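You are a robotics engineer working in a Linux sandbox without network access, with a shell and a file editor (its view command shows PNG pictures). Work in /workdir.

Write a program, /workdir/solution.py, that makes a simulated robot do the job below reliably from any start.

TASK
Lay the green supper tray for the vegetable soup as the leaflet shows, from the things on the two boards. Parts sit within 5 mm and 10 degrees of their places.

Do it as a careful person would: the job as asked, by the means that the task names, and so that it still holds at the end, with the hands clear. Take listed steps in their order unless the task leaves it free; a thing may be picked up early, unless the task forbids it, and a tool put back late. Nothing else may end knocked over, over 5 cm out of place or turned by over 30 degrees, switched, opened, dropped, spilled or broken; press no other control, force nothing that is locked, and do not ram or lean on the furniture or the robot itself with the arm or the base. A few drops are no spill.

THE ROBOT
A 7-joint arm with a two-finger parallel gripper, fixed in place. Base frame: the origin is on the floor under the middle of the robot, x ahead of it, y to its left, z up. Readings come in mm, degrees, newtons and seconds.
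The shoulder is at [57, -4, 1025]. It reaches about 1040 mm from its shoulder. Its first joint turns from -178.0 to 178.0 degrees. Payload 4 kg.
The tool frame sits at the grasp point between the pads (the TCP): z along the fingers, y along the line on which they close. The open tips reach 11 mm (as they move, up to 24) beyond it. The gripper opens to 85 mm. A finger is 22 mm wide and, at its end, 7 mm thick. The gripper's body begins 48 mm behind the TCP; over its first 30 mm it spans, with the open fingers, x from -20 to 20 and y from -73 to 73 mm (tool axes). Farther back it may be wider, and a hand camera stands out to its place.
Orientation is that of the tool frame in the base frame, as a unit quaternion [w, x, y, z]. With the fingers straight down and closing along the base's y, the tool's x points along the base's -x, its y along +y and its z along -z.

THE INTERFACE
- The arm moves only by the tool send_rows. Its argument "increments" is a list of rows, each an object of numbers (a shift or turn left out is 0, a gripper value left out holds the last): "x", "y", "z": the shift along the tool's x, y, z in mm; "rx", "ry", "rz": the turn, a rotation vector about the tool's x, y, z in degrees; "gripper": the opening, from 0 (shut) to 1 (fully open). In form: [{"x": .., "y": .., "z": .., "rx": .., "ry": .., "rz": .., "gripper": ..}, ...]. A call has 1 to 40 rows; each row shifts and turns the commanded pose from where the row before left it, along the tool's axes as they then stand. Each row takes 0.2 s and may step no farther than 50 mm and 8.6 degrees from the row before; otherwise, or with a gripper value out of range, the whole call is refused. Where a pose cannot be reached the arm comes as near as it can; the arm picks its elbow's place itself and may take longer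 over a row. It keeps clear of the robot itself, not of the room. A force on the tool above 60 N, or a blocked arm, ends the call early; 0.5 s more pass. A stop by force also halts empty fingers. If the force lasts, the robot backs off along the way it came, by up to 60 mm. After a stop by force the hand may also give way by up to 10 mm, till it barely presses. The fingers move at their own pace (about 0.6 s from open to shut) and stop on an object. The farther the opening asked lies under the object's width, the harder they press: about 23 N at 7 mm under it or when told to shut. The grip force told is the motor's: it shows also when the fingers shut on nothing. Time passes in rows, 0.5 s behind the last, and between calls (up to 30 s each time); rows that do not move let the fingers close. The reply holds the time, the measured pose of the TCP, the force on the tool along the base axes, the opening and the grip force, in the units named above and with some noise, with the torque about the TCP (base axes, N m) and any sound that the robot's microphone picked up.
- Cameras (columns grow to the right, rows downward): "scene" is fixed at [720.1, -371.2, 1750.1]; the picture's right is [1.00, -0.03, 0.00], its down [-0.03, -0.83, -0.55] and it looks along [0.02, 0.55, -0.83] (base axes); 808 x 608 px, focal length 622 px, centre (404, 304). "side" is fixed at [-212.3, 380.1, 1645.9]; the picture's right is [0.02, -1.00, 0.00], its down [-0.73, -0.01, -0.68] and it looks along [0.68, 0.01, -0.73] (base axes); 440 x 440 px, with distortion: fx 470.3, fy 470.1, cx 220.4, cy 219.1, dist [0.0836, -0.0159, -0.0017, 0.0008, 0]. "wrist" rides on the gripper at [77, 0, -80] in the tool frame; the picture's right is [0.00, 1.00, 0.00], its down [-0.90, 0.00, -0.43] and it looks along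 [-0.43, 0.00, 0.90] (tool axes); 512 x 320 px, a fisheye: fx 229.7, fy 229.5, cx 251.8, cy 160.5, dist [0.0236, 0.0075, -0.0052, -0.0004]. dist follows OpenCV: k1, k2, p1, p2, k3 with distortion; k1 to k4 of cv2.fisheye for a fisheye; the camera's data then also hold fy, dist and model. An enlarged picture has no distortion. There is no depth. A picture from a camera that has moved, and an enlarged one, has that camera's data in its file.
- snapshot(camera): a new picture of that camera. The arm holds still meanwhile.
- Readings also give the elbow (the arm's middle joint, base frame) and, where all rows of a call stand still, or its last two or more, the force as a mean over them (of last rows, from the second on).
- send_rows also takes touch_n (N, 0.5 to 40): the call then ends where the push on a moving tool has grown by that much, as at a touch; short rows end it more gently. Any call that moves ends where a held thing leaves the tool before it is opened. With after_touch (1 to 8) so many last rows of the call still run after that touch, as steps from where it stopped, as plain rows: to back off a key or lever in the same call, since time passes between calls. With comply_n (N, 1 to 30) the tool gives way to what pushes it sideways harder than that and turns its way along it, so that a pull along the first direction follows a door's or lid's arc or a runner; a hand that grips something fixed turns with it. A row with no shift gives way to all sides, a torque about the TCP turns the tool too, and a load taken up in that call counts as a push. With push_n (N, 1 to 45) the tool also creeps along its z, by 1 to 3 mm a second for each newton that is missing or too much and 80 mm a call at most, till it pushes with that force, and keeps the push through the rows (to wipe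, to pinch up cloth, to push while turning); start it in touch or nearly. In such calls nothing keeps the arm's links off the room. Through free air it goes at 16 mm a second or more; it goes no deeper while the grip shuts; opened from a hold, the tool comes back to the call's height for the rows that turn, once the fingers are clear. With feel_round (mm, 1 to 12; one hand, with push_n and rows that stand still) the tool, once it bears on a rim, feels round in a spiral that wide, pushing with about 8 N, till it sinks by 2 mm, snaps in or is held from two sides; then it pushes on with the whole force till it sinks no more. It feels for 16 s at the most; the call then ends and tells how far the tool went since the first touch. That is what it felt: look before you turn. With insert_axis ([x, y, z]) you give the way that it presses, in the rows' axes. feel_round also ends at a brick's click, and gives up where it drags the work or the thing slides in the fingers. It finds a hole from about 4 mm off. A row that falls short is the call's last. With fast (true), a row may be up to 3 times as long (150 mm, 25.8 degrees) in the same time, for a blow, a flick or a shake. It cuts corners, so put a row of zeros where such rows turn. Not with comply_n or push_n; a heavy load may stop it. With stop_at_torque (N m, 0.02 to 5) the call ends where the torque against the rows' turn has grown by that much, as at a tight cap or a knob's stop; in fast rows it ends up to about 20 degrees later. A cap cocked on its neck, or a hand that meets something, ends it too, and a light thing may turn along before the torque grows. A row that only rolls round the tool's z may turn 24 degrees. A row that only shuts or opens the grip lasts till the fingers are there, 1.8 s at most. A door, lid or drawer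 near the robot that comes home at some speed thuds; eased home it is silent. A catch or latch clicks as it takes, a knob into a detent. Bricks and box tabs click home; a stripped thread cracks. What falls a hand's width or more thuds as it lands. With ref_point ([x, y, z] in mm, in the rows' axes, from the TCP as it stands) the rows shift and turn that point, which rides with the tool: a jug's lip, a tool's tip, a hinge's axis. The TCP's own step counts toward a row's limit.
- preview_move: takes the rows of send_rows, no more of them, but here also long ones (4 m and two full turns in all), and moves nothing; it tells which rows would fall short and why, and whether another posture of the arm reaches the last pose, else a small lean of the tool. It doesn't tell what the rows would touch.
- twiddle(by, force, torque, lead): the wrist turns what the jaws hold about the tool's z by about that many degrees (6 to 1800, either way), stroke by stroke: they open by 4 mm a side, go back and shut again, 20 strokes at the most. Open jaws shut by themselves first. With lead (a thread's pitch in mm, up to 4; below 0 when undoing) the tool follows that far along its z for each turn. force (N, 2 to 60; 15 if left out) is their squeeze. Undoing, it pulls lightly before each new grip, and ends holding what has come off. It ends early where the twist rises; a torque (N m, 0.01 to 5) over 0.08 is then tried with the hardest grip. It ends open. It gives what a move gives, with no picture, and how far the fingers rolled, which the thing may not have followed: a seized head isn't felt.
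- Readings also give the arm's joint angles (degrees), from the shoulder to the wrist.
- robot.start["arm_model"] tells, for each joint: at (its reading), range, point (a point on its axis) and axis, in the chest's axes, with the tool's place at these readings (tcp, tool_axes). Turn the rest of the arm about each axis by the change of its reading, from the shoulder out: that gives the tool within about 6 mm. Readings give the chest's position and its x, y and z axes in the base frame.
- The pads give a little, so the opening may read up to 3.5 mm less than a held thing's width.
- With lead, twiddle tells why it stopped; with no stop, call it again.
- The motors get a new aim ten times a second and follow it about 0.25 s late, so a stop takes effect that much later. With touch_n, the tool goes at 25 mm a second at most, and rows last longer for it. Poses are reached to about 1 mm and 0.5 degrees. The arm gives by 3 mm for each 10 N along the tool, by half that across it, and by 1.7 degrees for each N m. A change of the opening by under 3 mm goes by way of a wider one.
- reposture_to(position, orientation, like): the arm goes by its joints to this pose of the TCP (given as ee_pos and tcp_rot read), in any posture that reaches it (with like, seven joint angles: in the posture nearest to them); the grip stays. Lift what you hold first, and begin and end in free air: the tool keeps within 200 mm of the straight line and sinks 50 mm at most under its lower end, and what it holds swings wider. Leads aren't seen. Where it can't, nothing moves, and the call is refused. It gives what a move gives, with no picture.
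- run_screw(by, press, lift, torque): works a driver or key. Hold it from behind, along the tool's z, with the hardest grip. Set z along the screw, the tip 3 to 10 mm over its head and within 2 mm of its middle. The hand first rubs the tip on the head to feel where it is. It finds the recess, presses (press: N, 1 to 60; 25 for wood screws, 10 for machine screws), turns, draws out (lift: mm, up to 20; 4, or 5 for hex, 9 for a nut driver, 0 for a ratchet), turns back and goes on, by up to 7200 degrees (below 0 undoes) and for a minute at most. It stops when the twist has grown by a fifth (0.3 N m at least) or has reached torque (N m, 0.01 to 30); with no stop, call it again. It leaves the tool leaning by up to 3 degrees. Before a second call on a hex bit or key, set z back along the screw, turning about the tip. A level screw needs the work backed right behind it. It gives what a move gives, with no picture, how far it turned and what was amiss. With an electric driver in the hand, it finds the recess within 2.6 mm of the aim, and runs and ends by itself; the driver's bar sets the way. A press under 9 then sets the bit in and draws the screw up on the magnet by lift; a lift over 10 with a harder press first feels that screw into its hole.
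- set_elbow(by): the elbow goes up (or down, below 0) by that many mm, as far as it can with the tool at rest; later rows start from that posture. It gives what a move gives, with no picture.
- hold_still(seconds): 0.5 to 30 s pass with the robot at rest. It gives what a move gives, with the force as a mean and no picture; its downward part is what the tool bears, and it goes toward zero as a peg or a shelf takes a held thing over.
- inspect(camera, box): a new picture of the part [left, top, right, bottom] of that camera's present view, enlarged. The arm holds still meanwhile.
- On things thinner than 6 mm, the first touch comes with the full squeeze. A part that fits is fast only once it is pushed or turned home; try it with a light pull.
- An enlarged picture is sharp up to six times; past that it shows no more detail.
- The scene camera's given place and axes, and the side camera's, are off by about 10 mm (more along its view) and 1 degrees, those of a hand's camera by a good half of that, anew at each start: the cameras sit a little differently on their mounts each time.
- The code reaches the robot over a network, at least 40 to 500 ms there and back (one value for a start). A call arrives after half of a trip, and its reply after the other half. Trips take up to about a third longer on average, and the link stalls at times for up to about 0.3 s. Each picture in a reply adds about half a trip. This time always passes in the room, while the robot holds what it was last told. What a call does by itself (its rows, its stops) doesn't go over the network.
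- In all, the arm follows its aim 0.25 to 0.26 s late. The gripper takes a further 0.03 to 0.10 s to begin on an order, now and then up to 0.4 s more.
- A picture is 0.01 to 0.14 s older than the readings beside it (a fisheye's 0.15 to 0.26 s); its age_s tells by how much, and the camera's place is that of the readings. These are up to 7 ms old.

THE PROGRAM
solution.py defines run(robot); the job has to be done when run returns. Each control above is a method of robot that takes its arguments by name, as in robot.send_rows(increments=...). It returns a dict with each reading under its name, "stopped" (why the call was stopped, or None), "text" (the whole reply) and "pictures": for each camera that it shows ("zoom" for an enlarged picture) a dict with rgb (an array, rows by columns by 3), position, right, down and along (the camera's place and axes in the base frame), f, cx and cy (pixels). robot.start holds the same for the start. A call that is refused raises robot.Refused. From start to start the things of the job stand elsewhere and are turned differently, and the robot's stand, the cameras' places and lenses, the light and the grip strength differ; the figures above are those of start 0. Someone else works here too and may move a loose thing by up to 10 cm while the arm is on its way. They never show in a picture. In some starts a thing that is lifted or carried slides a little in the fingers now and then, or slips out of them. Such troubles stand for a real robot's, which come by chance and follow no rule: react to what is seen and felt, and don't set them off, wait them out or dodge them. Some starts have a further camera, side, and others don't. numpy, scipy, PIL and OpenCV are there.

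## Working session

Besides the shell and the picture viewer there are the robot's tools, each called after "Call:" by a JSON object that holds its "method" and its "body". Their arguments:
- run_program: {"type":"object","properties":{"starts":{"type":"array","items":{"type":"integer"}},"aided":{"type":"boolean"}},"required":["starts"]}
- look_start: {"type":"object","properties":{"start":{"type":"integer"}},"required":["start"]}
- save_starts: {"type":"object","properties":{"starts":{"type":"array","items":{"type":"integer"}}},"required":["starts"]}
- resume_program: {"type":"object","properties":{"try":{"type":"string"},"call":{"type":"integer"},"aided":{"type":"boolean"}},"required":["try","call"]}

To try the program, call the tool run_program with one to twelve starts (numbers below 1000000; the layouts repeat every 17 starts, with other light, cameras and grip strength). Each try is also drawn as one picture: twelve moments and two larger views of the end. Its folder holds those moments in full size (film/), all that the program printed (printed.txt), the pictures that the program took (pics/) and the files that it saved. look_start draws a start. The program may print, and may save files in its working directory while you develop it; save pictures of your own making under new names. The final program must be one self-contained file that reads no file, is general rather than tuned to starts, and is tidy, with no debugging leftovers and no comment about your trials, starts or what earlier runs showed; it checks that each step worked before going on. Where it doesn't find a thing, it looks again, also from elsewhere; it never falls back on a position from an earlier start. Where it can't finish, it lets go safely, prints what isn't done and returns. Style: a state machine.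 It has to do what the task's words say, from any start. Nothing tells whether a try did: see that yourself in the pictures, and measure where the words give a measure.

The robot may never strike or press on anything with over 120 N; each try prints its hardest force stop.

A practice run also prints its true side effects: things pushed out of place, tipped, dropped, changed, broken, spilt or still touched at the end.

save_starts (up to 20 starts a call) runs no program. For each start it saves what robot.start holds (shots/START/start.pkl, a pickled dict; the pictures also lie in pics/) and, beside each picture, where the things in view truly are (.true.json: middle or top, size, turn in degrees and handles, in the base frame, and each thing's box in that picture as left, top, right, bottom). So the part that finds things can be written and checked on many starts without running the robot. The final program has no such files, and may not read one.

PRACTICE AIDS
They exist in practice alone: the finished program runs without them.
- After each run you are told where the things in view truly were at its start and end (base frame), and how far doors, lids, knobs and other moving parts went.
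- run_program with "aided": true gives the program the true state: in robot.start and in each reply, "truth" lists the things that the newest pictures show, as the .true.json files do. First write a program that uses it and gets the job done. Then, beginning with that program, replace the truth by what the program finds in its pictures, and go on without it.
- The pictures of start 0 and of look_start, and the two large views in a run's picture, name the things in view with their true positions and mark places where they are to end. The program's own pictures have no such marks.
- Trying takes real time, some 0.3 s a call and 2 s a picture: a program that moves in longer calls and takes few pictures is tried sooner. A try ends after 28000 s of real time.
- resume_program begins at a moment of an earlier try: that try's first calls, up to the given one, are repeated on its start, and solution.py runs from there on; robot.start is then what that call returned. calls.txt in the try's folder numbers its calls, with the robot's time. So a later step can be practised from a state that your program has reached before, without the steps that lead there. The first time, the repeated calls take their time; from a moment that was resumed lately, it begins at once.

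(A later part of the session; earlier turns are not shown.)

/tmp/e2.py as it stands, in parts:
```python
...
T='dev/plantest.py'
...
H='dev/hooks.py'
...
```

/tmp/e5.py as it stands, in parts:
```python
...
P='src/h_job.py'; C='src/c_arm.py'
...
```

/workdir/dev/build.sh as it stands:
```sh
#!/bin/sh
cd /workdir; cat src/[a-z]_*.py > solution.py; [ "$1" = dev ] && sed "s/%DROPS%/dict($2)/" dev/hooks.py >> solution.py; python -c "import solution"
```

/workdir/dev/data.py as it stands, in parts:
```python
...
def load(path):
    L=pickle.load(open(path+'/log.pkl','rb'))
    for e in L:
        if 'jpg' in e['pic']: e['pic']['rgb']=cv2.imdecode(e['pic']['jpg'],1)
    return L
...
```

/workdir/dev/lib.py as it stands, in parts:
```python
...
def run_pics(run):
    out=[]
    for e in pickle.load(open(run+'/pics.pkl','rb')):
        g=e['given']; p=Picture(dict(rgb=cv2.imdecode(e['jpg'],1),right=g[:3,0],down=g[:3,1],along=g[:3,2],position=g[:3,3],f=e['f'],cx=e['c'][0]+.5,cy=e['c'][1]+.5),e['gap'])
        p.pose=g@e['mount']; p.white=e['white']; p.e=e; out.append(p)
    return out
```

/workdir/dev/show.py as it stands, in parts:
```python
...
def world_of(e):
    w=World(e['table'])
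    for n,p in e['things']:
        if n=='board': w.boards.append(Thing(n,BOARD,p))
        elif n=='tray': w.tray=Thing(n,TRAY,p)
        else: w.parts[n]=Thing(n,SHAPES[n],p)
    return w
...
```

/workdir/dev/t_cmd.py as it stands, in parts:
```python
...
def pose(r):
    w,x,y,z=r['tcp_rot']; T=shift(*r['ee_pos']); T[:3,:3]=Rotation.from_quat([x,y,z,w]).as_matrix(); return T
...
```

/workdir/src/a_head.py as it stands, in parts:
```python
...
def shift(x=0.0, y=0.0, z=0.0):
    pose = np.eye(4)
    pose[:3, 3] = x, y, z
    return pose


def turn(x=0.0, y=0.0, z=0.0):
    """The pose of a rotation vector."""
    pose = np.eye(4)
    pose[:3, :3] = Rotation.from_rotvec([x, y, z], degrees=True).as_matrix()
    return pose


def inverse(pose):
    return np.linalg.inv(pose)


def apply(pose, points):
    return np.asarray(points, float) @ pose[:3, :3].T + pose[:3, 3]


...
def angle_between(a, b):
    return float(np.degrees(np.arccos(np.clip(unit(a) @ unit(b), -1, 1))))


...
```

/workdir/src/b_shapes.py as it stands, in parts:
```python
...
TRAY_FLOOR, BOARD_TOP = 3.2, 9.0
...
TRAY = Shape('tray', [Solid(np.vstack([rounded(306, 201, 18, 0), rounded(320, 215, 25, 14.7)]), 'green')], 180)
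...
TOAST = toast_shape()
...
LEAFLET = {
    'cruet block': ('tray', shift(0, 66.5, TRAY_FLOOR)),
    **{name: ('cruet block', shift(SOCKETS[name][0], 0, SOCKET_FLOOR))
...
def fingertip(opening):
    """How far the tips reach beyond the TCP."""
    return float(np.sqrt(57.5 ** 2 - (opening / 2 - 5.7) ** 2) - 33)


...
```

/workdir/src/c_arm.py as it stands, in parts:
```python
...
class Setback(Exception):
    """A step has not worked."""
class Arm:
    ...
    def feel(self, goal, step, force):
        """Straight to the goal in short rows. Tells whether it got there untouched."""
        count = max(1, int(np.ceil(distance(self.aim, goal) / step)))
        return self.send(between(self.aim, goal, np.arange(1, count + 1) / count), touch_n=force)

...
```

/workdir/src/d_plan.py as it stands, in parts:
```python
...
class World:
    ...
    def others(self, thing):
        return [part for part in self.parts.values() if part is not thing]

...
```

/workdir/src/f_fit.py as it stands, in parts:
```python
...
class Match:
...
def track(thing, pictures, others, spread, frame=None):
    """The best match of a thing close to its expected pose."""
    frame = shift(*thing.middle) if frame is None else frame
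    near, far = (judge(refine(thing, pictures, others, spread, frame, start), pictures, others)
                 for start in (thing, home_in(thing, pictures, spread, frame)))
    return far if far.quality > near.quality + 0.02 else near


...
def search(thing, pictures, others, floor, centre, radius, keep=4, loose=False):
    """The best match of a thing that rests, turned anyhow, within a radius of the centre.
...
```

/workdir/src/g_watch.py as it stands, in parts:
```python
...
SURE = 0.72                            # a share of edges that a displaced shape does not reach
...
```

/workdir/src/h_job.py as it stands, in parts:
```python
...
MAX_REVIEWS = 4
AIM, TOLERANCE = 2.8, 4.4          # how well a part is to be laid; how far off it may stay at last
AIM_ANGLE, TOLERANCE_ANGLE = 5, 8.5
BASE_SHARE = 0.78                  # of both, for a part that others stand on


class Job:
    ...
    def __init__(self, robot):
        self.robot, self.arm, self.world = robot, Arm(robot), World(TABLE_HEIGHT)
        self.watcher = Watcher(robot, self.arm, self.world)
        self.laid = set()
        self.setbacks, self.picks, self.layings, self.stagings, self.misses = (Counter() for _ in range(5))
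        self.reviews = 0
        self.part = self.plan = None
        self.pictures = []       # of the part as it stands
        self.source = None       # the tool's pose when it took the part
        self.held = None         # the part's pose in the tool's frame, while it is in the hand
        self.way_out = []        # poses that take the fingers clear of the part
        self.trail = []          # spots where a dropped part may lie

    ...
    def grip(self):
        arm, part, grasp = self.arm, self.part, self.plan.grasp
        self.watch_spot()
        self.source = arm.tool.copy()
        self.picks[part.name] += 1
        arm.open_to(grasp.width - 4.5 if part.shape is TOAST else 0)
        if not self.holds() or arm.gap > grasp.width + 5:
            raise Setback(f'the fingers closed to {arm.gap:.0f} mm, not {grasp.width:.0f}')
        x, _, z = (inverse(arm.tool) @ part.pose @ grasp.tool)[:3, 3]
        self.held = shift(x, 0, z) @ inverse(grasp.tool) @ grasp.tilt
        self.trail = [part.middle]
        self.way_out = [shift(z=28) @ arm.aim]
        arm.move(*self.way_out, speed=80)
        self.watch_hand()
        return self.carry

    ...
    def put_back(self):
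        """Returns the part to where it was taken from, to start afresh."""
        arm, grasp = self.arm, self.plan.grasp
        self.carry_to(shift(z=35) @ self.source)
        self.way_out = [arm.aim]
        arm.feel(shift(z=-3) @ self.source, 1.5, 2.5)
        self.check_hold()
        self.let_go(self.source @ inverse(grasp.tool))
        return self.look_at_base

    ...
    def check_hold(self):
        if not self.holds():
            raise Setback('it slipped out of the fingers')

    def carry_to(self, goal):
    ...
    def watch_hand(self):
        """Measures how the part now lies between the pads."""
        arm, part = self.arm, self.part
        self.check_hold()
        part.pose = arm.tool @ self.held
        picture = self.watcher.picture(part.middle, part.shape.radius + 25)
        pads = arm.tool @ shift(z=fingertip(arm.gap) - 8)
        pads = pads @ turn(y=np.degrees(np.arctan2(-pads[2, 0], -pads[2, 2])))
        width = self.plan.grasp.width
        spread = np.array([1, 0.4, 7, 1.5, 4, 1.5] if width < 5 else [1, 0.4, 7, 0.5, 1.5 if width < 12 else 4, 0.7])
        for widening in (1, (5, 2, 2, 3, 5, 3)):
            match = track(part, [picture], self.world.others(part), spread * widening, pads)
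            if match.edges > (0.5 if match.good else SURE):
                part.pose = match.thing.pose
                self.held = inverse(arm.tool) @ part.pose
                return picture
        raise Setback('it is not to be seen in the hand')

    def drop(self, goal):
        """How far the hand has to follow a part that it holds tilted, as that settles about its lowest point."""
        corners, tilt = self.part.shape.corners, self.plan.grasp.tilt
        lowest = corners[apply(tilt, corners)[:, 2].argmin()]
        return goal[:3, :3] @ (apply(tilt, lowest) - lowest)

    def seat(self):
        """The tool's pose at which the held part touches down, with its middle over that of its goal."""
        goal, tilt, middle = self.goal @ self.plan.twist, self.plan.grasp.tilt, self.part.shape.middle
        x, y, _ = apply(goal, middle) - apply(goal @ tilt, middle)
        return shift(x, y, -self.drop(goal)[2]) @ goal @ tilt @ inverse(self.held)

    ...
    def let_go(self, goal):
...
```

View /workdir/pics/a.png

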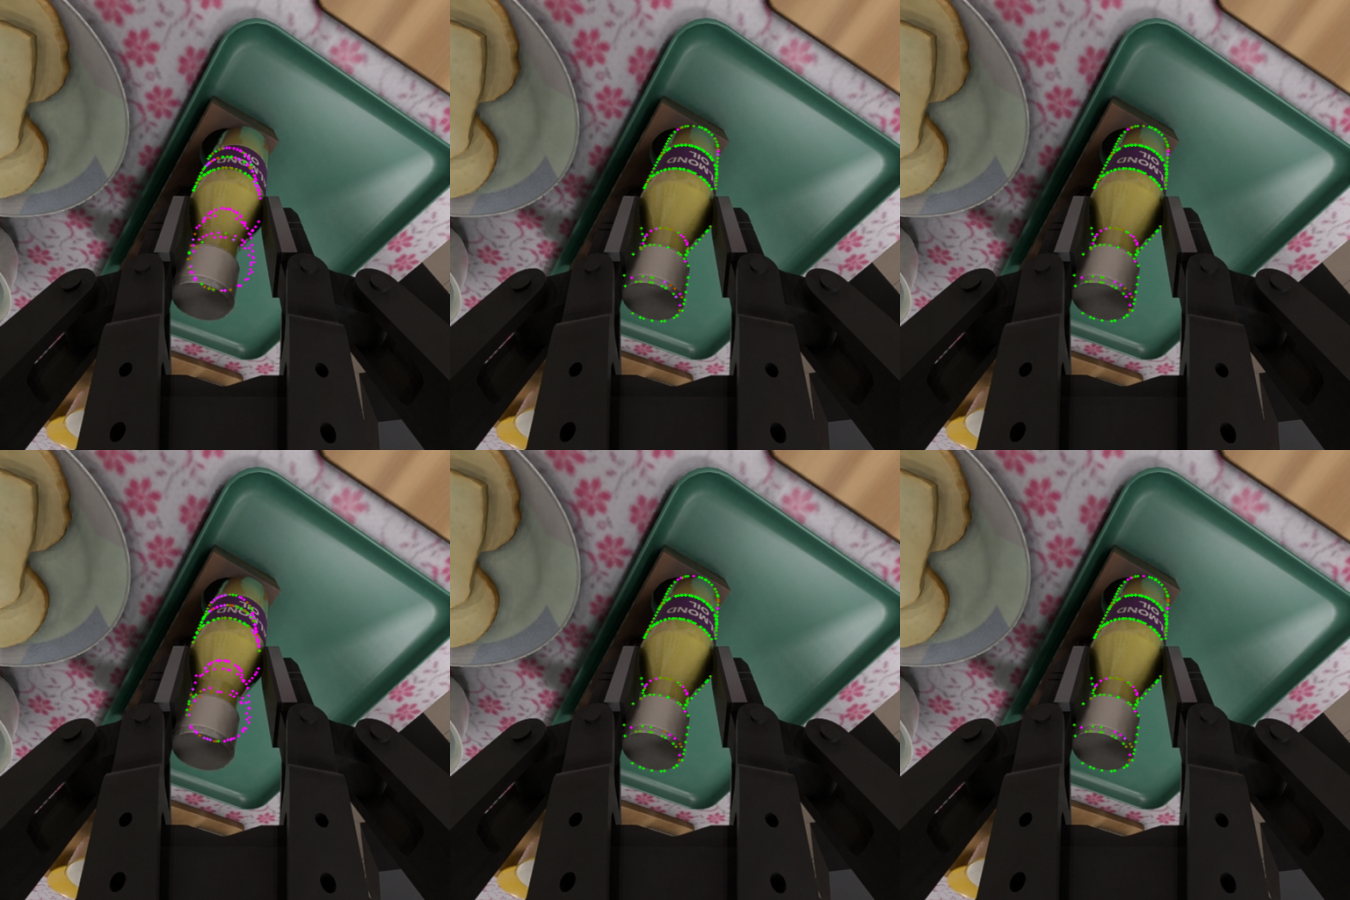

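```bash
cd /workdir; cat > dev/t_hand.py <<'E'
from dev.lib import *
from dev.show import world_of
import glob
NAMES={'yellow saucer':'saucer','yellow bowl':'bowl','yellow spoon':'spoon'}
def err(th,truth):
    c=[t for t in truth if NAMES.get(t['name'],t['name'])==th.name or (t['name']=='toast half' and th.shape is TOAST)]
    if not c: return np.zeros(3)
    mid=apply(th.pose,(0,0,{'spoon':11,'saucer':10}.get(th.shape.kind,th.shape.height/2))); return min((mid-t['centre'] for t in c),key=np.linalg.norm).round(1)
n=0
for r in [g for a in sys.argv[1:] for g in sorted(glob.glob(f'runs/{a}*'))]:
    try: P=run_pics(r)
    except Exception: continue
    for i,p in enumerate(P):
        e=p.e; name,st=e['state'].rsplit(' ',1)
        if st not in('carry','grip') or (st=='grip' and P[i-1].e['state']!=e['state']) or (st=='carry' and P[i-1].e['state']==e['state'] and e['t']-P[i-1].e['t']<1): continue
        w=world_of(e); part=w.parts[name]; tool=e['tool']; width=e['gap'] if part.shape.kind not in('saucer','bowl') else 4
        if part.shape is TOAST and width<14: width=11
        pads=tool@shift(z=fingertip(e['gap'])-8); pads=pads@turn(y=np.degrees(np.arctan2(-pads[2,0],-pads[2,2])))
        s=np.array([1,0.4,7,1.5,4,1.5] if width<5 else [1,0.4,7,0.5,1.5 if width<12 else 4,0.7]); ms=[]; n+=1
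        for sp in (s,s*(5,2,2,3,5,3),np.array([4,2.5,20,10,12,4])):
            ms.append(track(part,[p],w.others(part),sp,pads))
            if ms[0].edges>SURE: break
        if len(ms)>1 and (ms[0].edges<.6 or max(m.edges for m in ms)>ms[0].edges+.04): print(r[5:],i,name[:10],st,*[f'{m.edges:.2f} {err(m.thing,e["truth"])}' for m in ms])
        p.maps={}; p.__dict__.pop('tones',0); p.__dict__.pop('slopes',0)
print(n)
E
(python -m dev.t_hand 019 020 021 022 > /tmp/u1.txt 2>&1 &  python -m dev.t_hand 023 024 025 026 030 > /tmp/u2.txt 2>&1; wait); cat /tmp/u1.txt /tmp/u2.txt
```

```text
020_start122 17 cruet bloc carry 0.46 [-35.1  36.   -6.6] 0.53 [-32.1  34.   -1. ] 0.54 [-32.9  34.6  -2. ]
108
026_start130 25 salt pot grip 0.59 [ 0.5 -0.4  0.2] 0.60 [ 0.1 -0.5 -0.3] 0.60 [ 0.1 -0.5 -0.3]
026_start133 25 salt pot grip 0.56 [-0.2  1.3 -0.4] 0.59 [-0.4  1.4 -0.6] 0.59 [-0.3  1.5 -0.5]
026_start133 51 olive oil  grip 0.71 [-0.5  0.7 -1.1] 0.77 [-0.6  0.9 -1. ] 0.77 [-0.6  1.1 -0.8]
026_start133 69 almond oil grip 0.67 [-0.5  0.7 -1.7] 0.72 [-0.6  0.8 -1.6] 0.71 [-0.6  0.9 -1.5]
030_start207 25 salt pot grip 0.59 [-0.7  0.1 -1.1] 0.61 [-1.2  0.1 -1.7] 0.61 [-1.2  0.1 -1.7]
030_start212 25 salt pot grip 0.51 [-0.   0.6 -1.2] 0.55 [-0.3  0.8 -1.5] 0.56 [-0.4  0.9 -1.6]
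030_start212 41 olive oil  grip 0.65 [-0.   1.1  0. ] 0.73 [-0.2  1.5 -0.4] 0.72 [-0.3  1.6 -0.5]
250
```

```bash
cd /workdir; cat > /tmp/e1.py <<'E'
from dev.ed import *
cut('src/h_job.py','''        spread = np.array([1, 0.4, 7, 1.5, 4, 1.5]''','''    def drop(self, goal):''','''        snug = np.array([1, 0.4, 7, 1.5, 4, 1.5] if width < 5 else [1, 0.4, 7, 0.5, 1.5 if width < 12 else 4, 0.7])
        best = Match(part, 0.0, 0.0, 0.0)
        for spread in (snug, snug * (5, 2, 2, 3, 5, 3), SLID):
            if best.edges < SURE:
                match = track(part, [picture], self.world.others(part), spread, pads)
                best = match if match.edges > best.edges + 0.07 else best
        if best.edges < (0.48 if best.good else SURE):
            raise Setback('it is not to be seen in the hand')
        part.pose = best.thing.pose
        self.held = inverse(arm.tool) @ part.pose
        return picture

''')
sub('src/h_job.py','''BASE_SHARE = 0.78                  # of both, for a part that others stand on
''','''BASE_SHARE = 0.78                  # of both, for a part that others stand on
SLID = 4, 2.5, 20, 10, 12, 4       # the spread of a fit to a part that has all but slipped from the fingers
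''')
sub('src/h_job.py',"self.source = None       # the tool's pose when it took the part","self.source = None       # the part's pose when it was taken")
sub('src/h_job.py','''        self.source = arm.tool.copy()
''','''        self.source = part.pose
''')
cut('src/h_job.py','''        arm, grasp = self.arm, self.plan.grasp
        self.carry_to(shift(z=35) @ self.source)''','''        return self.look_at_base''','''        arm, seat = self.arm, self.seat(self.source)
        self.carry_to(shift(z=35) @ seat)
        self.way_out = [arm.aim]
        arm.feel(shift(z=-3) @ seat, 1.5, 2.5)
        self.check_hold()
        self.let_go(self.source)
''')
cut('src/h_job.py','''    def seat(self):''','''        x, y, _ = apply(goal, middle)''','''    def seat(self, goal=None):
        """The tool's pose at which the held part touches down, with its middle over that of its goal."""
        goal = self.goal @ self.plan.twist if goal is None else goal
        tilt, middle = self.plan.grasp.tilt, self.part.shape.middle
''')
E
PYTHONPATH=$PYTHONPATH:/workdir python /tmp/e1.py; sh dev/build.sh; sed -n '/def put_back/,/def look_at_base/p;/def seat/,/def over/p' src/h_job.py
```

```text
    def put_back(self):
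        """Returns the part to where it was taken from, to start afresh."""
        arm, seat = self.arm, self.seat(self.source)
        self.carry_to(shift(z=35) @ seat)
        self.way_out = [arm.aim]
        arm.feel(shift(z=-3) @ seat, 1.5, 2.5)
        self.check_hold()
        self.let_go(self.source)
        return self.look_at_base

    def look_at_base(self):
    def seat(self, goal=None):
        """The tool's pose at which the held part touches down, with its middle over that of its goal."""
        goal = self.goal @ self.plan.twist if goal is None else goal
        tilt, middle = self.plan.grasp.tilt, self.part.shape.middle
        x, y, _ = apply(goal, middle) - apply(goal @ tilt, middle)
        return shift(x, y, -self.drop(goal)[2]) @ goal @ tilt @ inverse(self.held)

    def over(self, seat):
```

```bash
cd /workdir; sh dev/build.sh dev "s214=dict(block=1,at=(.1,.5),spoon=1),s215=dict(pot=1,bowl=1),s216=dict(block=1,at=(.2,.6),rack=1),s217=dict(cruet=1,saucer=1)"
```

```text
(no output)
```

Call:
{"method": "run_program", "body": {"starts": [214,215,216,217], "aided": true}}

```text
start 214: the program ran to its end; ended at 1322 s after 546 calls; force stops 0; side effects: none; picture: runs/032_start214/film.png
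truly, at the start (base frame, mm): green supper tray middle [544.0, 303.0, 738.0], turned -47.0 degrees; cruet block middle [789.0, 115.0, 752.0], turned -44.0 degrees; olive oil cruet middle [676.0, 120.0, 797.0], turned -44.0 degrees; salt pot middle [627.0, 69.0, 769.0], turned -44.0 degrees; pepper pot middle [726.0, 71.0, 769.0], turned -44.0 degrees; almond oil cruet middle [678.0, 21.0, 797.0], turned -44.0 degrees; yellow saucer middle [253.0, 637.0, 749.0], turned -41.0 degrees; yellow bowl middle [364.0, 541.0, 766.0], turned -41.0 degrees; toast rack middle [293.0, 460.0, 754.0], turned 49.0 degrees; toast half middle [756.0, -68.0, 768.0], turned -44.0 degrees; toast half middle [781.0, -42.0, 768.0], turned -44.0 degrees; toast half middle [806.0, -16.0, 768.0], turned -44.0 degrees; yellow spoon middle [193.0, 545.0, 750.0], turned -41.0 degrees; beech board middle [282.0, 561.0, 734.0], turned -41.0 degrees; soup spoon middle [638.0, 557.0, 768.0], turned -48.0 degrees; soup bowl middle [618.0, 575.0, 758.0], turned -45.0 degrees
truly, at the end (base frame, mm): green supper tray middle [544.0, 303.0, 738.0], turned -47.0 degrees; cruet block middle [593.0, 349.0, 747.0], turned -47.0 degrees; olive oil cruet middle [544.0, 403.0, 798.0], turned -46.0 degrees; salt pot middle [578.0, 366.0, 770.0], turned -47.0 degrees; pepper pot middle [611.0, 331.0, 770.0], turned -47.0 degrees; almond oil cruet middle [642.0, 296.0, 798.0], turned -47.0 degrees; yellow saucer middle [465.0, 342.0, 744.0], turned -49.0 degrees; yellow bowl middle [464.0, 343.0, 765.0], turned -47.0 degrees; toast rack middle [589.0, 209.0, 749.0], turned -47.0 degrees; toast half middle [570.0, 193.0, 769.0], turned -47.0 degrees; toast half middle [607.0, 228.0, 769.0], turned -47.0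 degrees; toast half middle [589.0, 210.0, 769.0], turned -47.0 degrees; yellow spoon middle [526.0, 268.0, 745.0], turned -138.0 degrees; beech board middle [759.0, 48.0, 742.0], turned -44.0 degrees; bread plate middle [728.0, 468.0, 749.0], turned -45.0 degrees; bread slice middle [746.0, 473.0, 769.0]
cruet block: it slipped out of the fingers
spoon: it slipped out of the fingers
The tray is laid.
t 1321.9 cpu 389 MB 781 relaid [] staged {}

start 215: the program ran to its end; ended at 1451 s after 554 calls; force stops 0; side effects: none; picture: runs/032_start215/film.png
truly, at the start (base frame, mm): green supper tray middle [514.0, 330.0, 738.0], turned -44.0 degrees; cruet block middle [786.0, 114.0, 752.0], turned -43.0 degrees; olive oil cruet middle [673.0, 118.0, 797.0], turned -43.0 degrees; salt pot middle [625.0, 67.0, 769.0], turned -43.0 degrees; pepper pot middle [724.0, 70.0, 769.0], turned -43.0 degrees; almond oil cruet middle [675.0, 19.0, 797.0], turned -43.0 degrees; yellow saucer middle [254.0, 627.0, 749.0], turned -50.0 degrees; yellow bowl middle [350.0, 516.0, 766.0], turned -50.0 degrees; toast rack middle [267.0, 446.0, 754.0], turned 40.0 degrees; toast half middle [754.0, -69.0, 768.0], turned -43.0 degrees; toast half middle [779.0, -43.0, 768.0], turned -43.0 degrees; toast half middle [804.0, -17.0, 768.0], turned -43.0 degrees; yellow spoon middle [181.0, 545.0, 750.0], turned -50.0 degrees; beech board middle [271.0, 547.0, 734.0], turned -50.0 degrees
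truly, at the end (base frame, mm): green supper tray middle [514.0, 330.0, 738.0], turned -44.0 degrees; cruet block middle [562.0, 378.0, 747.0], turned -44.0 degrees; olive oil cruet middle [512.0, 429.0, 798.0], turned -44.0 degrees; salt pot middle [546.0, 395.0, 770.0], turned -88.0 degrees; pepper pot middle [579.0, 361.0, 770.0], turned 67.0 degrees; almond oil cruet middle [615.0, 326.0, 798.0], turned -44.0 degrees; yellow saucer middle [433.0, 365.0, 744.0], turned -44.0 degrees; yellow bowl middle [433.0, 367.0, 765.0], turned -88.0 degrees; toast rack middle [562.0, 238.0, 749.0], turned -45.0 degrees; toast half middle [562.0, 240.0, 769.0], turned -45.0 degrees; toast half middle [581.0, 257.0, 769.0], turned -44.0 degrees; toast half middle [545.0, 221.0, 769.0], turned -45.0 degrees; yellow spoon middle [498.0, 295.0, 745.0], turned -135.0 degrees; beech board middle [756.0, 46.0, 742.0], turned -43.0 degrees; bread plate middle [728.0, 467.0, 749.0], turned -45.0 degrees; bread slice middle [746.0, 473.0, 769.0]
salt pot: it slipped out of the fingers
pepper pot: it slipped out of the fingers
bowl: it slipped out of the fingers
The tray is laid.
t 1450.9 cpu 421 MB 775 relaid [] staged {}

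start 216: the program ran to its end; ended at 1476 s after 497 calls; force stops 0; side effects: none; picture: runs/032_start216/film.png
truly, at the start (base frame, mm): green supper tray middle [538.0, 300.0, 738.0], turned -37.0 degrees; cruet block middle [791.0, 112.0, 752.0], turned -46.0 degrees; olive oil cruet middle [678.0, 121.0, 797.0], turned -46.0 degrees; salt pot middle [628.0, 72.0, 769.0], turned -46.0 degrees; pepper pot middle [727.0, 71.0, 769.0], turned -46.0 degrees; almond oil cruet middle [677.0, 22.0, 797.0], turned -46.0 degrees; yellow saucer middle [243.0, 644.0, 749.0], turned -47.0 degrees; yellow bowl middle [345.0, 538.0, 766.0], turned -47.0 degrees; toast rack middle [266.0, 464.0, 754.0], turned 43.0 degrees; toast half middle [752.0, -70.0, 768.0], turned -46.0 degrees; toast half middle [778.0, -44.0, 768.0], turned -46.0 degrees; toast half middle [804.0, -19.0, 768.0], turned -46.0 degrees; yellow spoon middle [175.0, 558.0, 750.0], turned -47.0 degrees; bread slice middle [746.0, 473.0, 769.0]; bread plate middle [728.0, 468.0, 749.0], turned -45.0 degrees; soup spoon middle [638.0, 557.0, 768.0], turned -48.0 degrees
truly, at the end (base frame, mm): green supper tray middle [539.0, 301.0, 738.0], turned -37.0 degrees; cruet block middle [580.0, 355.0, 747.0], turned -37.0 degrees; olive oil cruet middle [521.0, 399.0, 798.0], turned -37.0 degrees; salt pot middle [562.0, 369.0, 770.0], turned -37.0 degrees; pepper pot middle [601.0, 340.0, 770.0], turned -37.0 degrees; almond oil cruet middle [639.0, 311.0, 798.0], turned -36.0 degrees; yellow saucer middle [453.0, 325.0, 744.0], turned -37.0 degrees; yellow bowl middle [455.0, 322.0, 765.0], turned -34.0 degrees; toast rack middle [598.0, 216.0, 749.0], turned -37.0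 degrees; toast half middle [597.0, 217.0, 769.0], turned -37.0 degrees; toast half middle [613.0, 237.0, 769.0], turned -37.0 degrees; toast half middle [583.0, 196.0, 769.0], turned -37.0 degrees; yellow spoon middle [528.0, 264.0, 745.0], turned -127.0 degrees; beech board middle [759.0, 46.0, 742.0], turned -46.0 degrees; bread plate middle [728.0, 468.0, 749.0], turned -45.0 degrees; bread slice middle [746.0, 473.0, 769.0]
cruet block: it slipped out of the fingers
toast rack: it slipped out of the fingers
toast rack: the hand cannot back off
The tray is laid.
t 1476.2 cpu 450 MB 758 relaid [] staged {}

start 217: the program ran to its end; ended at 1638 s after 619 calls; force stops 0; side effects: none; picture: runs/032_start217/film.png
truly, at the start (base frame, mm): green supper tray middle [530.0, 320.0, 738.0], turned -41.0 degrees; cruet block middle [805.0, 161.0, 752.0], turned -45.0 degrees; olive oil cruet middle [692.0, 167.0, 797.0], turned -45.0 degrees; salt pot middle [642.0, 117.0, 769.0], turned -45.0 degrees; pepper pot middle [741.0, 118.0, 769.0], turned -45.0 degrees; almond oil cruet middle [692.0, 68.0, 797.0], turned -45.0 degrees; yellow saucer middle [247.0, 633.0, 749.0], turned -37.0 degrees; yellow bowl middle [366.0, 546.0, 766.0], turned -37.0 degrees; toast rack middle [301.0, 460.0, 754.0], turned 53.0 degrees; toast half middle [769.0, -22.0, 768.0], turned -45.0 degrees; toast half middle [794.0, 4.0, 768.0], turned -45.0 degrees; toast half middle [820.0, 29.0, 768.0], turned -45.0 degrees; yellow spoon middle [195.0, 537.0, 750.0], turned -37.0 degrees; soup spoon middle [638.0, 557.0, 768.0], turned -48.0 degrees; soup bowl middle [618.0, 575.0, 758.0], turned -45.0 degrees; bread slice middle [746.0, 473.0, 769.0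]
truly, at the end (base frame, mm): green supper tray middle [530.0, 320.0, 738.0], turned -41.0 degrees; cruet block middle [575.0, 370.0, 747.0], turned -41.0 degrees; olive oil cruet middle [519.0, 418.0, 798.0], turned 121.0 degrees; salt pot middle [557.0, 386.0, 770.0], turned -41.0 degrees; pepper pot middle [594.0, 354.0, 770.0], turned -41.0 degrees; almond oil cruet middle [631.0, 322.0, 798.0], turned -51.0 degrees; yellow saucer middle [448.0, 351.0, 744.0], turned -17.0 degrees; yellow bowl middle [447.0, 350.0, 765.0], turned -41.0 degrees; toast rack middle [585.0, 232.0, 749.0], turned -41.0 degrees; toast half middle [568.0, 214.0, 769.0], turned -42.0 degrees; toast half middle [602.0, 252.0, 769.0], turned -41.0 degrees; toast half middle [584.0, 234.0, 769.0], turned -41.0 degrees; yellow spoon middle [516.0, 284.0, 745.0], turned -131.0 degrees; beech board middle [773.0, 93.0, 742.0], turned -45.0 degrees; bread plate middle [728.0, 468.0, 749.0], turned -45.0 degrees; bread slice middle [746.0, 473.0, 769.0]
olive oil cruet: it slipped out of the fingers
almond oil cruet: it slipped out of the fingers
saucer: it slipped out of the fingers
saucer: the fingers met something beside it
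The tray is laid.
t 1637.6 cpu 523 MB 759 relaid ['saucer'] staged {}
```

```bash
cd /workdir; python -m dev.score runs/032*; grep -B14 -A22 "cannot back off" runs/032_start216/log.txt | grep -v "pic [0-9]*$" | cut -c1-230; grep "bowl" runs/032_start216/log.txt | tail -12 | cut -c1-200; echo; grep -B9 -A5 "met something" runs/032_start217/log.txt | grep -v "pic [0-9]*$"| cut -c1-220
```

```text
032_start214 max 2.0 mm 1 deg | block 0.7 olive 1.7 salt 1.7 pepper 2.0 almond 1.1 saucer 0.4 bowl 1.0 rack 1.6 t1 0.6 t2 1.0 t3 0.4 spoon 0.4
032_start215 max 4.3 mm 1 deg | block 1.8 olive 4.3 salt 3.1 pepper 1.5 almond 2.6 saucer 0.2 bowl 1.8 rack 1.9 t1 0.4 t2 0.9 t3 1.2 spoon 0.9
032_start216 max 4.1 mm 0 deg | block 1.3 olive 1.0 salt 2.2 pepper 2.8 almond 1.9 saucer 1.6 bowl 4.1 rack 1.5 t1 1.0 t2 1.5 t3 1.1 spoon 1.1
032_start217 max 2.3 mm 1 deg | block 1.4 olive 0.5 salt 1.5 pepper 2.3 almond 2.3 saucer 0.8 bowl 0.9 rack 1.6 t1 1.5 t2 1.6 t3 1.8 spoon 0.8
 895.8    search toast rack n1 0.64/0.85/1.0  at [266.8 463.8 754.6] lean 0 ERR [ 0.8 -0.2  0.6] tilt 0/0 yaw -0.0 2.0s
 910.0 toast rack grip gap 68.3 sq 0.1 
 910.0    track toast rack n1 0.62/0.83/1.0  at [267.  463.3 754.6] lean 0 moved 0.4 ERR [ 1.  -0.7  0.6] tilt 0/0 yaw 0.2 0.4s
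 910.0    search toast rack n1 0.64/0.90/1.0  at [267.  463.3 754.6] lean 0 ERR [ 1.  -0.7  0.6] tilt 0/0 yaw 0.1 1.6s
 916.7    track toast rack n1 0.66/0.83/0.9  at [266.5 462.2 781.4] lean 0 moved 1.0 ERR [ 0.5 -0.8 -0.6] tilt 0/0 yaw 0.2 0.5s
 916.7    track toast rack n1 0.77/0.86/1.0  at [265.8 462.7 750.9] lean 59 moved 31.3 ERR [ -0.2  -0.3 -31.1] tilt 59/0 yaw -0.4 0.2s
 916.7 toast rack carry gap 52.0 sq 22.5 
 916.7    route [(265, 466, 29), (312, 427, 29), (356, 384, 64), (400, 340, 82), (444, 297, 83), (493, 261, 64), (549, 233, 67)] 0.7s
 925.4    INJECTED DROP [475. 272. 838.] height 71
 927.4 SETBACK it slipped out of the fingers
 927.4 toast rack recover gap 59.4 sq 0 
 928.7    !!  ['out of reach, approached as far as the arm can: row 2 (row 2: joint 6 at its end (1 is at the shoulder); short by 4.0 mm and 1.0 degrees)'] [506.4, 285.8, 898.5] [0.7, 0.5, 0.5]
 928.7 SETBACK the hand cannot back off
 928.7 toast rack recover gap 59.4 sq 0.1 
 928.7 toast rack look gap 59.4 sq 0.1 
 954.0    track toast rack n3 0.05/0.00/3.0 NOTGOOD at [586.2 198.  745.8] lean 5 moved 23.7 ERR [ 131.2 -108.   -44.2] tilt 5/42 yaw -37.0 1.4s
 954.0    search toast rack n3 0.20/0.82/3.0 NOTGOOD at [445.9 144.2 743.4] lean 25 ERR [  -9.1 -161.8  -46.6] tilt 25/42 yaw 39.5 7.2s
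 954.0    search toast rack n3 0.24/0.72/3.0 NOTGOOD at [457.8 159.2 769.5] lean 106 ERR [   2.8 -146.8  -20.5] tilt 106/42 yaw -27.9 8.7s
 954.0    search toast rack n3 0.20/0.64/3.0 NOTGOOD at [367.8 236.7 740.2] lean 76 ERR [-87.2 -69.3 -49.8] tilt 76/42 yaw 45.5 9.3s
 954.0    search toast rack n3 0.40/0.76/3.0  at [426.4 163.  739.7] lean 168 ERR [ -28.6 -143.   -50.3] tilt 168/42 yaw 44.3 8.3s
 954.0    search toast rack n3 0.51/0.73/2.2  at [455.4 308.6 795.3] lean 34 ERR [0.4 2.6 5.3] tilt 34/42 yaw 0.1 5.2s
 954.0    search toast rack n3 0.35/0.65/2.4 NOTGOOD at [455.5 305.5 814.7] lean 94 ERR [ 0.5 -0.5 24.7] tilt 94/42 yaw -32.2 6.2s
 954.0    search toast rack n3 0.00/0.00/0.0 NOTGOOD at [ 0.   0.  26.8] lean 90 ERR [-455.  -306.  -763.2] tilt 90/42 yaw -90.0 7.6s
 954.0    search toast rack n3 0.41/0.72/2.8  at [455.2 308.2 796.5] lean 179 ERR [0.2 2.2 6.5] tilt 179/42 yaw -0.3 6.2s
1003.3    track toast rack n3 0.68/0.74/2.1  at [455.  306.2 789.6] lean 42 moved 6.2 ERR [ 0.   0.2 -0.4] tilt 42/42 yaw 0.1 1.1s
1003.3 toast rack choose_grasp gap 85.4 sq 0.1 
1003.3 toast rack reach gap 85.4 sq 0.1 score 18.3 w53 pick 90 [-7.  1.  0.] place 53
 820.5    track bowl n1 0.89/0.58/0.7  at [344.7 538.3 794.3] lean 0 moved 0.3 ERR [ 0.7 -0.7 -0.7] tilt 0/0 0.8s
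 820.5 bowl carry gap 5.4 sq 20.8 
 828.1    track bowl n1 0.89/0.72/0.7  at [453.  325.7 792.1] lean 0 moved 0.8 ERR [ 0.  -0.3 -0.9] tilt 0/0 0.7s
 828.1 bowl set_down gap 5.4 sq 20.9 
 840.8 bowl release gap 5.4 sq 21.3 seat err [-0.3  0.3 -0.5] F [0.5 0.7 0. ]
 844.9 bowl check gap 18.1 sq 0.1 
 864.8    track bowl n3 0.92/0.80/3.0  at [454.2 325.6 764.8] lean 0 moved 0.5 ERR [ 1.2 -0.4 -0.2] tilt 0/0 0.7s
 864.8 bowl next_step gap 85.1 sq 0.0 misplaced [0.7 0. ] out/side 0.6 -0.3 ERR [ 1.2 -0.4 -0.2] tilt 0/0 TRAY ERR [ 0.9 -0.2  0.1] tilt 0/0 yaw 0.1
1426.0    DOUBT bowl
1426.0    track bowl n3 0.91/0.79/3.0  at [455.3 321.3 764.8] lean 0 moved 4.5 ERR [ 0.3 -0.7 -0.2] tilt 0/0 0.7s
1451.3    track bowl n3 0.88/0.79/3.0  at [455.3 321.3 764.8] lean 0 moved 0.1 ERR [ 0.3 -0.7 -0.2] tilt 0/0 0.7s
1476.2 FINAL [('cruet ', 1.1, 0.2), ('salt p', 1.5, 0.0), ('pepper', 1.6, 0.0), ('olive ', 1.1, 0.0), ('almond', 1.4, 0.0), ('saucer', 1.3, 0.0), ('bowl', 4.1, 0.0), ('toast ', 1.8, 0.4), ('far to', 1

 941.3    track saucer n3 0.88/0.86/3.0  at [442.9 351.9 742.2] lean 0 moved 5.2 ERR [-0.1 -0.1 -0.6] tilt 0/0 1.7s
 941.3 saucer next_step gap 84.9 sq 0.0 misplaced [5.4 0. ] out/side 5.4 -0.2 ERR [-0.1 -0.1 -0.6] tilt 0/0 TRAY ERR [ 0.9 -0.4  0.2] tilt 0/0 yaw -0.1
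 941.3 saucer choose_grasp gap 84.9 sq 0.0 
 941.3 saucer reach gap 84.9 sq 0.0 score 31.9 w4 pick 79 [-10. -49.   0.] place 79
 953.6    track saucer n1 0.80/0.75/0.8  at [444.3 351.1 742.2] lean 0 moved 1.6 ERR [ 1.3 -0.9 -0.6] tilt 0/0 0.6s
 962.2    !! stopped in row 6: the force on the tool changed by as much as was aske [] [368.7, 367.2, 772.5] [1.7, 0.1, 2.6]
 962.2 SETBACK the fingers met something beside it
 962.2 saucer recover gap 17.1 sq 0.2 
 965.4 saucer look gap 17.1 sq 0.0 
 972.1    track saucer n1 0.92/0.88/1.0  at [442.8 352.  742.2] lean 0 moved 0.2 ERR [-0.2 -0.  -0.6] tilt 0/0 0.6s
 972.1 saucer next_step gap 85.2 sq 0.0 misplaced [5.5 0. ] out/side 5.5 -0.3 ERR [-0.2 -0.  -0.6] tilt 0/0 TRAY ERR [ 0.9 -0.4  0.2] tilt 0/0 yaw -0.1
```

```bash
cd /workdir; cat > dev/bias.py <<'E'
import sys,pickle,glob,numpy as np
WANT={'cruet block':(0,66.5),'olive oil cruet':(-73,66.5),'salt pot':(-24,66.5),'pepper pot':(24,66.5),'almond oil cruet':(73,66.5),'yellow saucer':(-82.8,-31),'yellow bowl':(-82.8,-31),'toast rack':(97.8,-31),'toast half':(97.8,-31),'yellow spoon':(13,-37.2)}
E={k:[] for k in WANT}
for r in [g for a in sys.argv[1:] for g in sorted(glob.glob(f'runs/{a}*'))]:
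    try: tr=pickle.load(open(r+'/trace.pkl','rb')); P=pickle.load(open(r+'/pics.pkl','rb'))
    except Exception: continue
    last={}
    for t in tr:
        for q in t[-1] or []: last[q['name']]=q
        ts=[q for q in t[-1] or [] if q['name']=='toast half']
        if len(ts)==3: last['T']=np.mean([q['centre'] for q in ts],0)
    last['toast half']=dict(centre=last['T'])
    tp=dict(P[-1]['things'])['tray']; c=np.array(last['green supper tray']['centre'][:2]); R=tp[:2,:2].T
    for k,w in WANT.items():
        d=R@(np.array(last[k]['centre'][:2])-c)-w
        if np.linalg.norm(d)<8: E[k].append(d)
for k,v in E.items(): v=np.array(v); print(f'{k:17s}',len(v),v.mean(0).round(1),v.std(0).round(1),np.sort(np.linalg.norm(v,axis=1))[-3:].round(1))
E
python dev/bias.py 019 020 025 026 030 032; grep -h "FINAL" runs/032_start215/log.txt; grep -h "reach gap" runs/032_start215/log.txt | cut -c1-130
```

```text
cruet block       20 [0.  0.9] [0.6 0.8] [1.6 2.1 2.8]
olive oil cruet   20 [0.3 1. ] [0.9 1.2] [2.9 3.5 3.5]
salt pot          20 [0.4 1.3] [0.9 1.1] [2.6 2.9 3.4]
pepper pot        20 [0.6 1.8] [0.9 0.9] [2.9 3.7 4.5]
almond oil cruet  20 [0.4 1.4] [0.9 1. ] [3.  3.  3.4]
yellow saucer     19 [-0.2 -0.1] [0.8 1. ] [1.9 2.  2.3]
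yellow bowl       19 [-0.2  0.1] [1.2 0.9] [1.9 3.3 4.1]
toast rack        17 [ 0.3 -0.9] [0.8 1.2] [2.7 2.8 3. ]
toast half        17 [-0.2 -0.2] [0.5 1.2] [1.8 1.8 2.6]
yellow spoon      17 [-0.   0.6] [0.6 0.6] [1.8 1.9 2. ]
1450.9 FINAL [('cruet ', 1.4, 0.1), ('salt p', 0.9, 0.0), ('pepper', 0.2, 0.0), ('olive ', 1.9, 0.0), ('almond', 2.2, 0.0), ('saucer', 1.7, 0.0), ('bowl', 1.5, 0.0), ('toast ', 1.2, 0.0), ('far to', 1.0, 0.2), ('middle', 1.3, 0.3), ('near t', 1.3, 0.6), ('spoon', 1.2, 0.0)]
 147.6 cruet block reach gap 85.4 sq 0.0 score 24.6 w54 pick -43 [-14. -15.   0.] place -45 call 33
 228.1 salt pot reach gap 85.0 sq 0.0 score 28.2 w31 pick 1 [0. 0. 0.] place 1 call 67
 310.8 salt pot reach gap 84.7 sq 0.0 score 27.0 w31 pick 45 [-0. -0.  0.] place 1
 382.7 pepper pot reach gap 85.0 sq 0.1 score 28.3 w31 pick 1 [0. 0. 0.] place 1 call 129
 474.6 pepper pot reach gap 84.7 sq 0.1 score 21.1 w31 pick -30 [-20. -46.   0.] place -59
 559.2 olive oil cruet reach gap 84.9 sq 0.0 score 34.5 w36 pick -14 [0. 0. 0.] place -14 call 194
 648.3 almond oil cruet reach gap 84.6 sq 0.0 score 34.9 w36 pick -14 [0. 0. 0.] place -15 call 231
 728.3 saucer reach gap 84.9 sq 0.1 score 23.5 w4 pick -20 [ 42. -15.   0.] place -15 call 264
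 820.2 bowl reach gap 84.9 sq 0.1 score 35.5 w4 pick 55 [-5. -7.  0.] place 60 call 302
 893.5 bowl reach gap 84.7 sq 0.0 score 34.3 w4 pick 75 [-2. -8.  0.] place 30
 980.4 toast rack reach gap 85.2 sq 0.1 score 31.3 w53 pick 129 [8. 6. 0.] place 46 call 372
1067.2 far toast reach gap 85.3 sq 0.1 score 18.6 w11 pick -43 [-10. -11.   0.] place -45 call 405
1152.7 middle toast reach gap 84.7 sq 0.0 score 23.8 w11 pick -43 [-7. -7.  0.] place -45 call 441
1238.0 near toast reach gap 84.7 sq 0.1 score 22.6 w11 pick -43 [-14. -15.   0.] place -45 call 476
1329.8 spoon reach gap 85.3 sq 0.0 score 28.7 w13 pick 130 [23. 19.  0.] place 45 call 514
```

```bash
cd /workdir; cat > dev/bias2.py <<'E'
import sys,re,glob,numpy as np,collections
S=collections.defaultdict(list);H=collections.defaultdict(list);C=collections.defaultdict(list);T=[];A=collections.defaultdict(list)
R=np.array([[.707,-.707,0],[.707,.707,0],[0,0,1]])
def v(s): return R@np.array([float(x) for x in s.split()])
for f in [g for a in sys.argv[1:] for g in sorted(glob.glob(f'runs/{a}*/log.txt'))]:
    h=None
    for l in open(f):
        m=re.search(r'track .* n1 .*ERR \[(.*?)\]',l)
        if m: h=v(m[1])
        m=re.match(r' *[\d.]+ (.*) release .*seat err \[(.*?)\]',l)
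        if m and np.linalg.norm(h)<5: S[m[1]].append(v(m[2])); H[m[1]].append(h)
        m=re.match(r' *[\d.]+ (.*) next_step .*misplaced.*? ERR \[(.*?)\].*TRAY ERR \[(.*?)\]',l)
        if m: C[m[1]].append(v(m[2])); T.append(v(m[3]))
print('tray err (right, away, up)',np.mean(T,0).round(2))
for k in S: print(f'{k:17s} seat',np.median(S[k],0).round(1),np.std(S[k],0)[:2].round(1),'in-hand fit err',np.mean(H[k],0).round(1),'laid fit err',np.mean(C[k],0).round(1))
E
python dev/bias2.py 019 020 025 026 030 032
```

```text
tray err (right, away, up) [0.1  0.31 0.16]
cruet block       seat [0.1 0.3 0.4] [0.5 0.5] in-hand fit err [ 0.3  0.1 -0.4] laid fit err [ 0.2  0.2 -0.6]
salt pot          seat [-0.1  0.   0.3] [0.6 0.5] in-hand fit err [-0.3 -0.2 -0.8] laid fit err [ 0.2  0.1 -0.6]
pepper pot        seat [0.2 0.3 0.1] [0.6 0.4] in-hand fit err [-0.4 -0.5 -1. ] laid fit err [ 0.1  0.1 -0.6]
olive oil cruet   seat [-0.1 -0.   1.1] [0.6 0.7] in-hand fit err [-0.3  0.1 -0.2] laid fit err [ 0.1  0.4 -1.1]
almond oil cruet  seat [-0.   0.1  1.5] [0.5 0.3] in-hand fit err [-0.2  0.2  0.1] laid fit err [ 0.   0.1 -1.1]
saucer            seat [ 0.4 -0.4  0. ] [0.5 0.5] in-hand fit err [ 0.6 -0.1  0.4] laid fit err [ 0.1  0.  -0.8]
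bowl              seat [-0.3 -0.2 -0.5] [0.5 0.6] in-hand fit err [ 0.3 -0.  -0.6] laid fit err [-0.   0.1 -0.1]
toast rack        seat [0.1 0.2 0.2] [0.4 0.4] in-hand fit err [-0.1 -0.2 -0.7] laid fit err [ 0.3  0.3 -0.2]
far toast         seat [-0.2 -0.1 -0.4] [0.5 0.5] in-hand fit err [ 0.3  0.6 -1.1] laid fit err [-0.   0.4 -0.7]
middle toast      seat [0.1 0.1 0.9] [0.7 0.3] in-hand fit err [-0.   0.6 -0.1] laid fit err [-0.1  0.3 -0.6]
near toast        seat [ 0.1 -0.1 -0.7] [0.6 0.4] in-hand fit err [-0.   0.4 -1.1] laid fit err [-0.1  0.4 -0.6]
spoon             seat [0.2 0.1 1.8] [0.5 0.4] in-hand fit err [-0.1 -1.9  1.7] laid fit err [ 0.1 -1.3 -0.6]
```

```bash
cd /workdir; ls dev | tr '\n' ' '
```

```text
__pycache__ aided_job.py bias.py bias2.py brief.sh build.sh calib.pkl cam.py data.py ed.py hooks.py lib.py lib0.py log.sh meas.py mont.py mv.py plain_v1.py plan.py plantest.py raw.py score.py show.py showlog.py stats.py survey_job.py t_cal.py t_cal2.py t_clip.py t_cmd.py t_cmd2.py t_hand.py t_over.py t_refine.py t_saucer.py t_search.py t_shape.py t_shape2.py t_shape3.py t_slid.py t_stage.py t_tumble.py t_unload.py tmp.py tr.py 
```

```bash
cd /workdir; cat > /tmp/e1.py <<'E'
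from dev.ed import *
cut('src/h_job.py','''        best = Match(part, 0.0, 0.0, 0.0)
        for spread in (snug,''','''        if best.edges < (0.48''','''        others = self.world.others(part)
        best = track(part, [picture], others, snug, pads)
        for spread in (snug * (5, 2, 2, 3, 5, 3), SLID):
            if not best.clear:
                match = track(part, [picture], others, spread, pads)
                swung = angle_between(match.thing.pose[:3, 2], part.pose[:3, 2])    # one picture allows a mirror image
                best = match if match.edges > best.edges + 0.06 and swung < 35 else best
''')
sub('src/h_job.py','AIM, TOLERANCE = 2.8, 4.4 ','AIM, TOLERANCE = 2.6, 4.0 ')
sub('src/h_job.py','BASE_SHARE = 0.78','BASE_SHARE = 0.85')
sub('src/b_shapes.py','shift(0, 66.5, TRAY_FLOOR)','shift(0, 65.8, TRAY_FLOOR)')
E
PYTHONPATH=$PYTHONPATH:/workdir python /tmp/e1.py; sh dev/build.sh dev "s218=dict(block=1,at=(.1,.5),toast=1),s219=dict(pot=1,spoon=1),s220=dict(rack=1,bowl=1,spoon=1),s221=dict(cruet=1,block=1,at=(.15,.7))"
```

```text
(no output)
```

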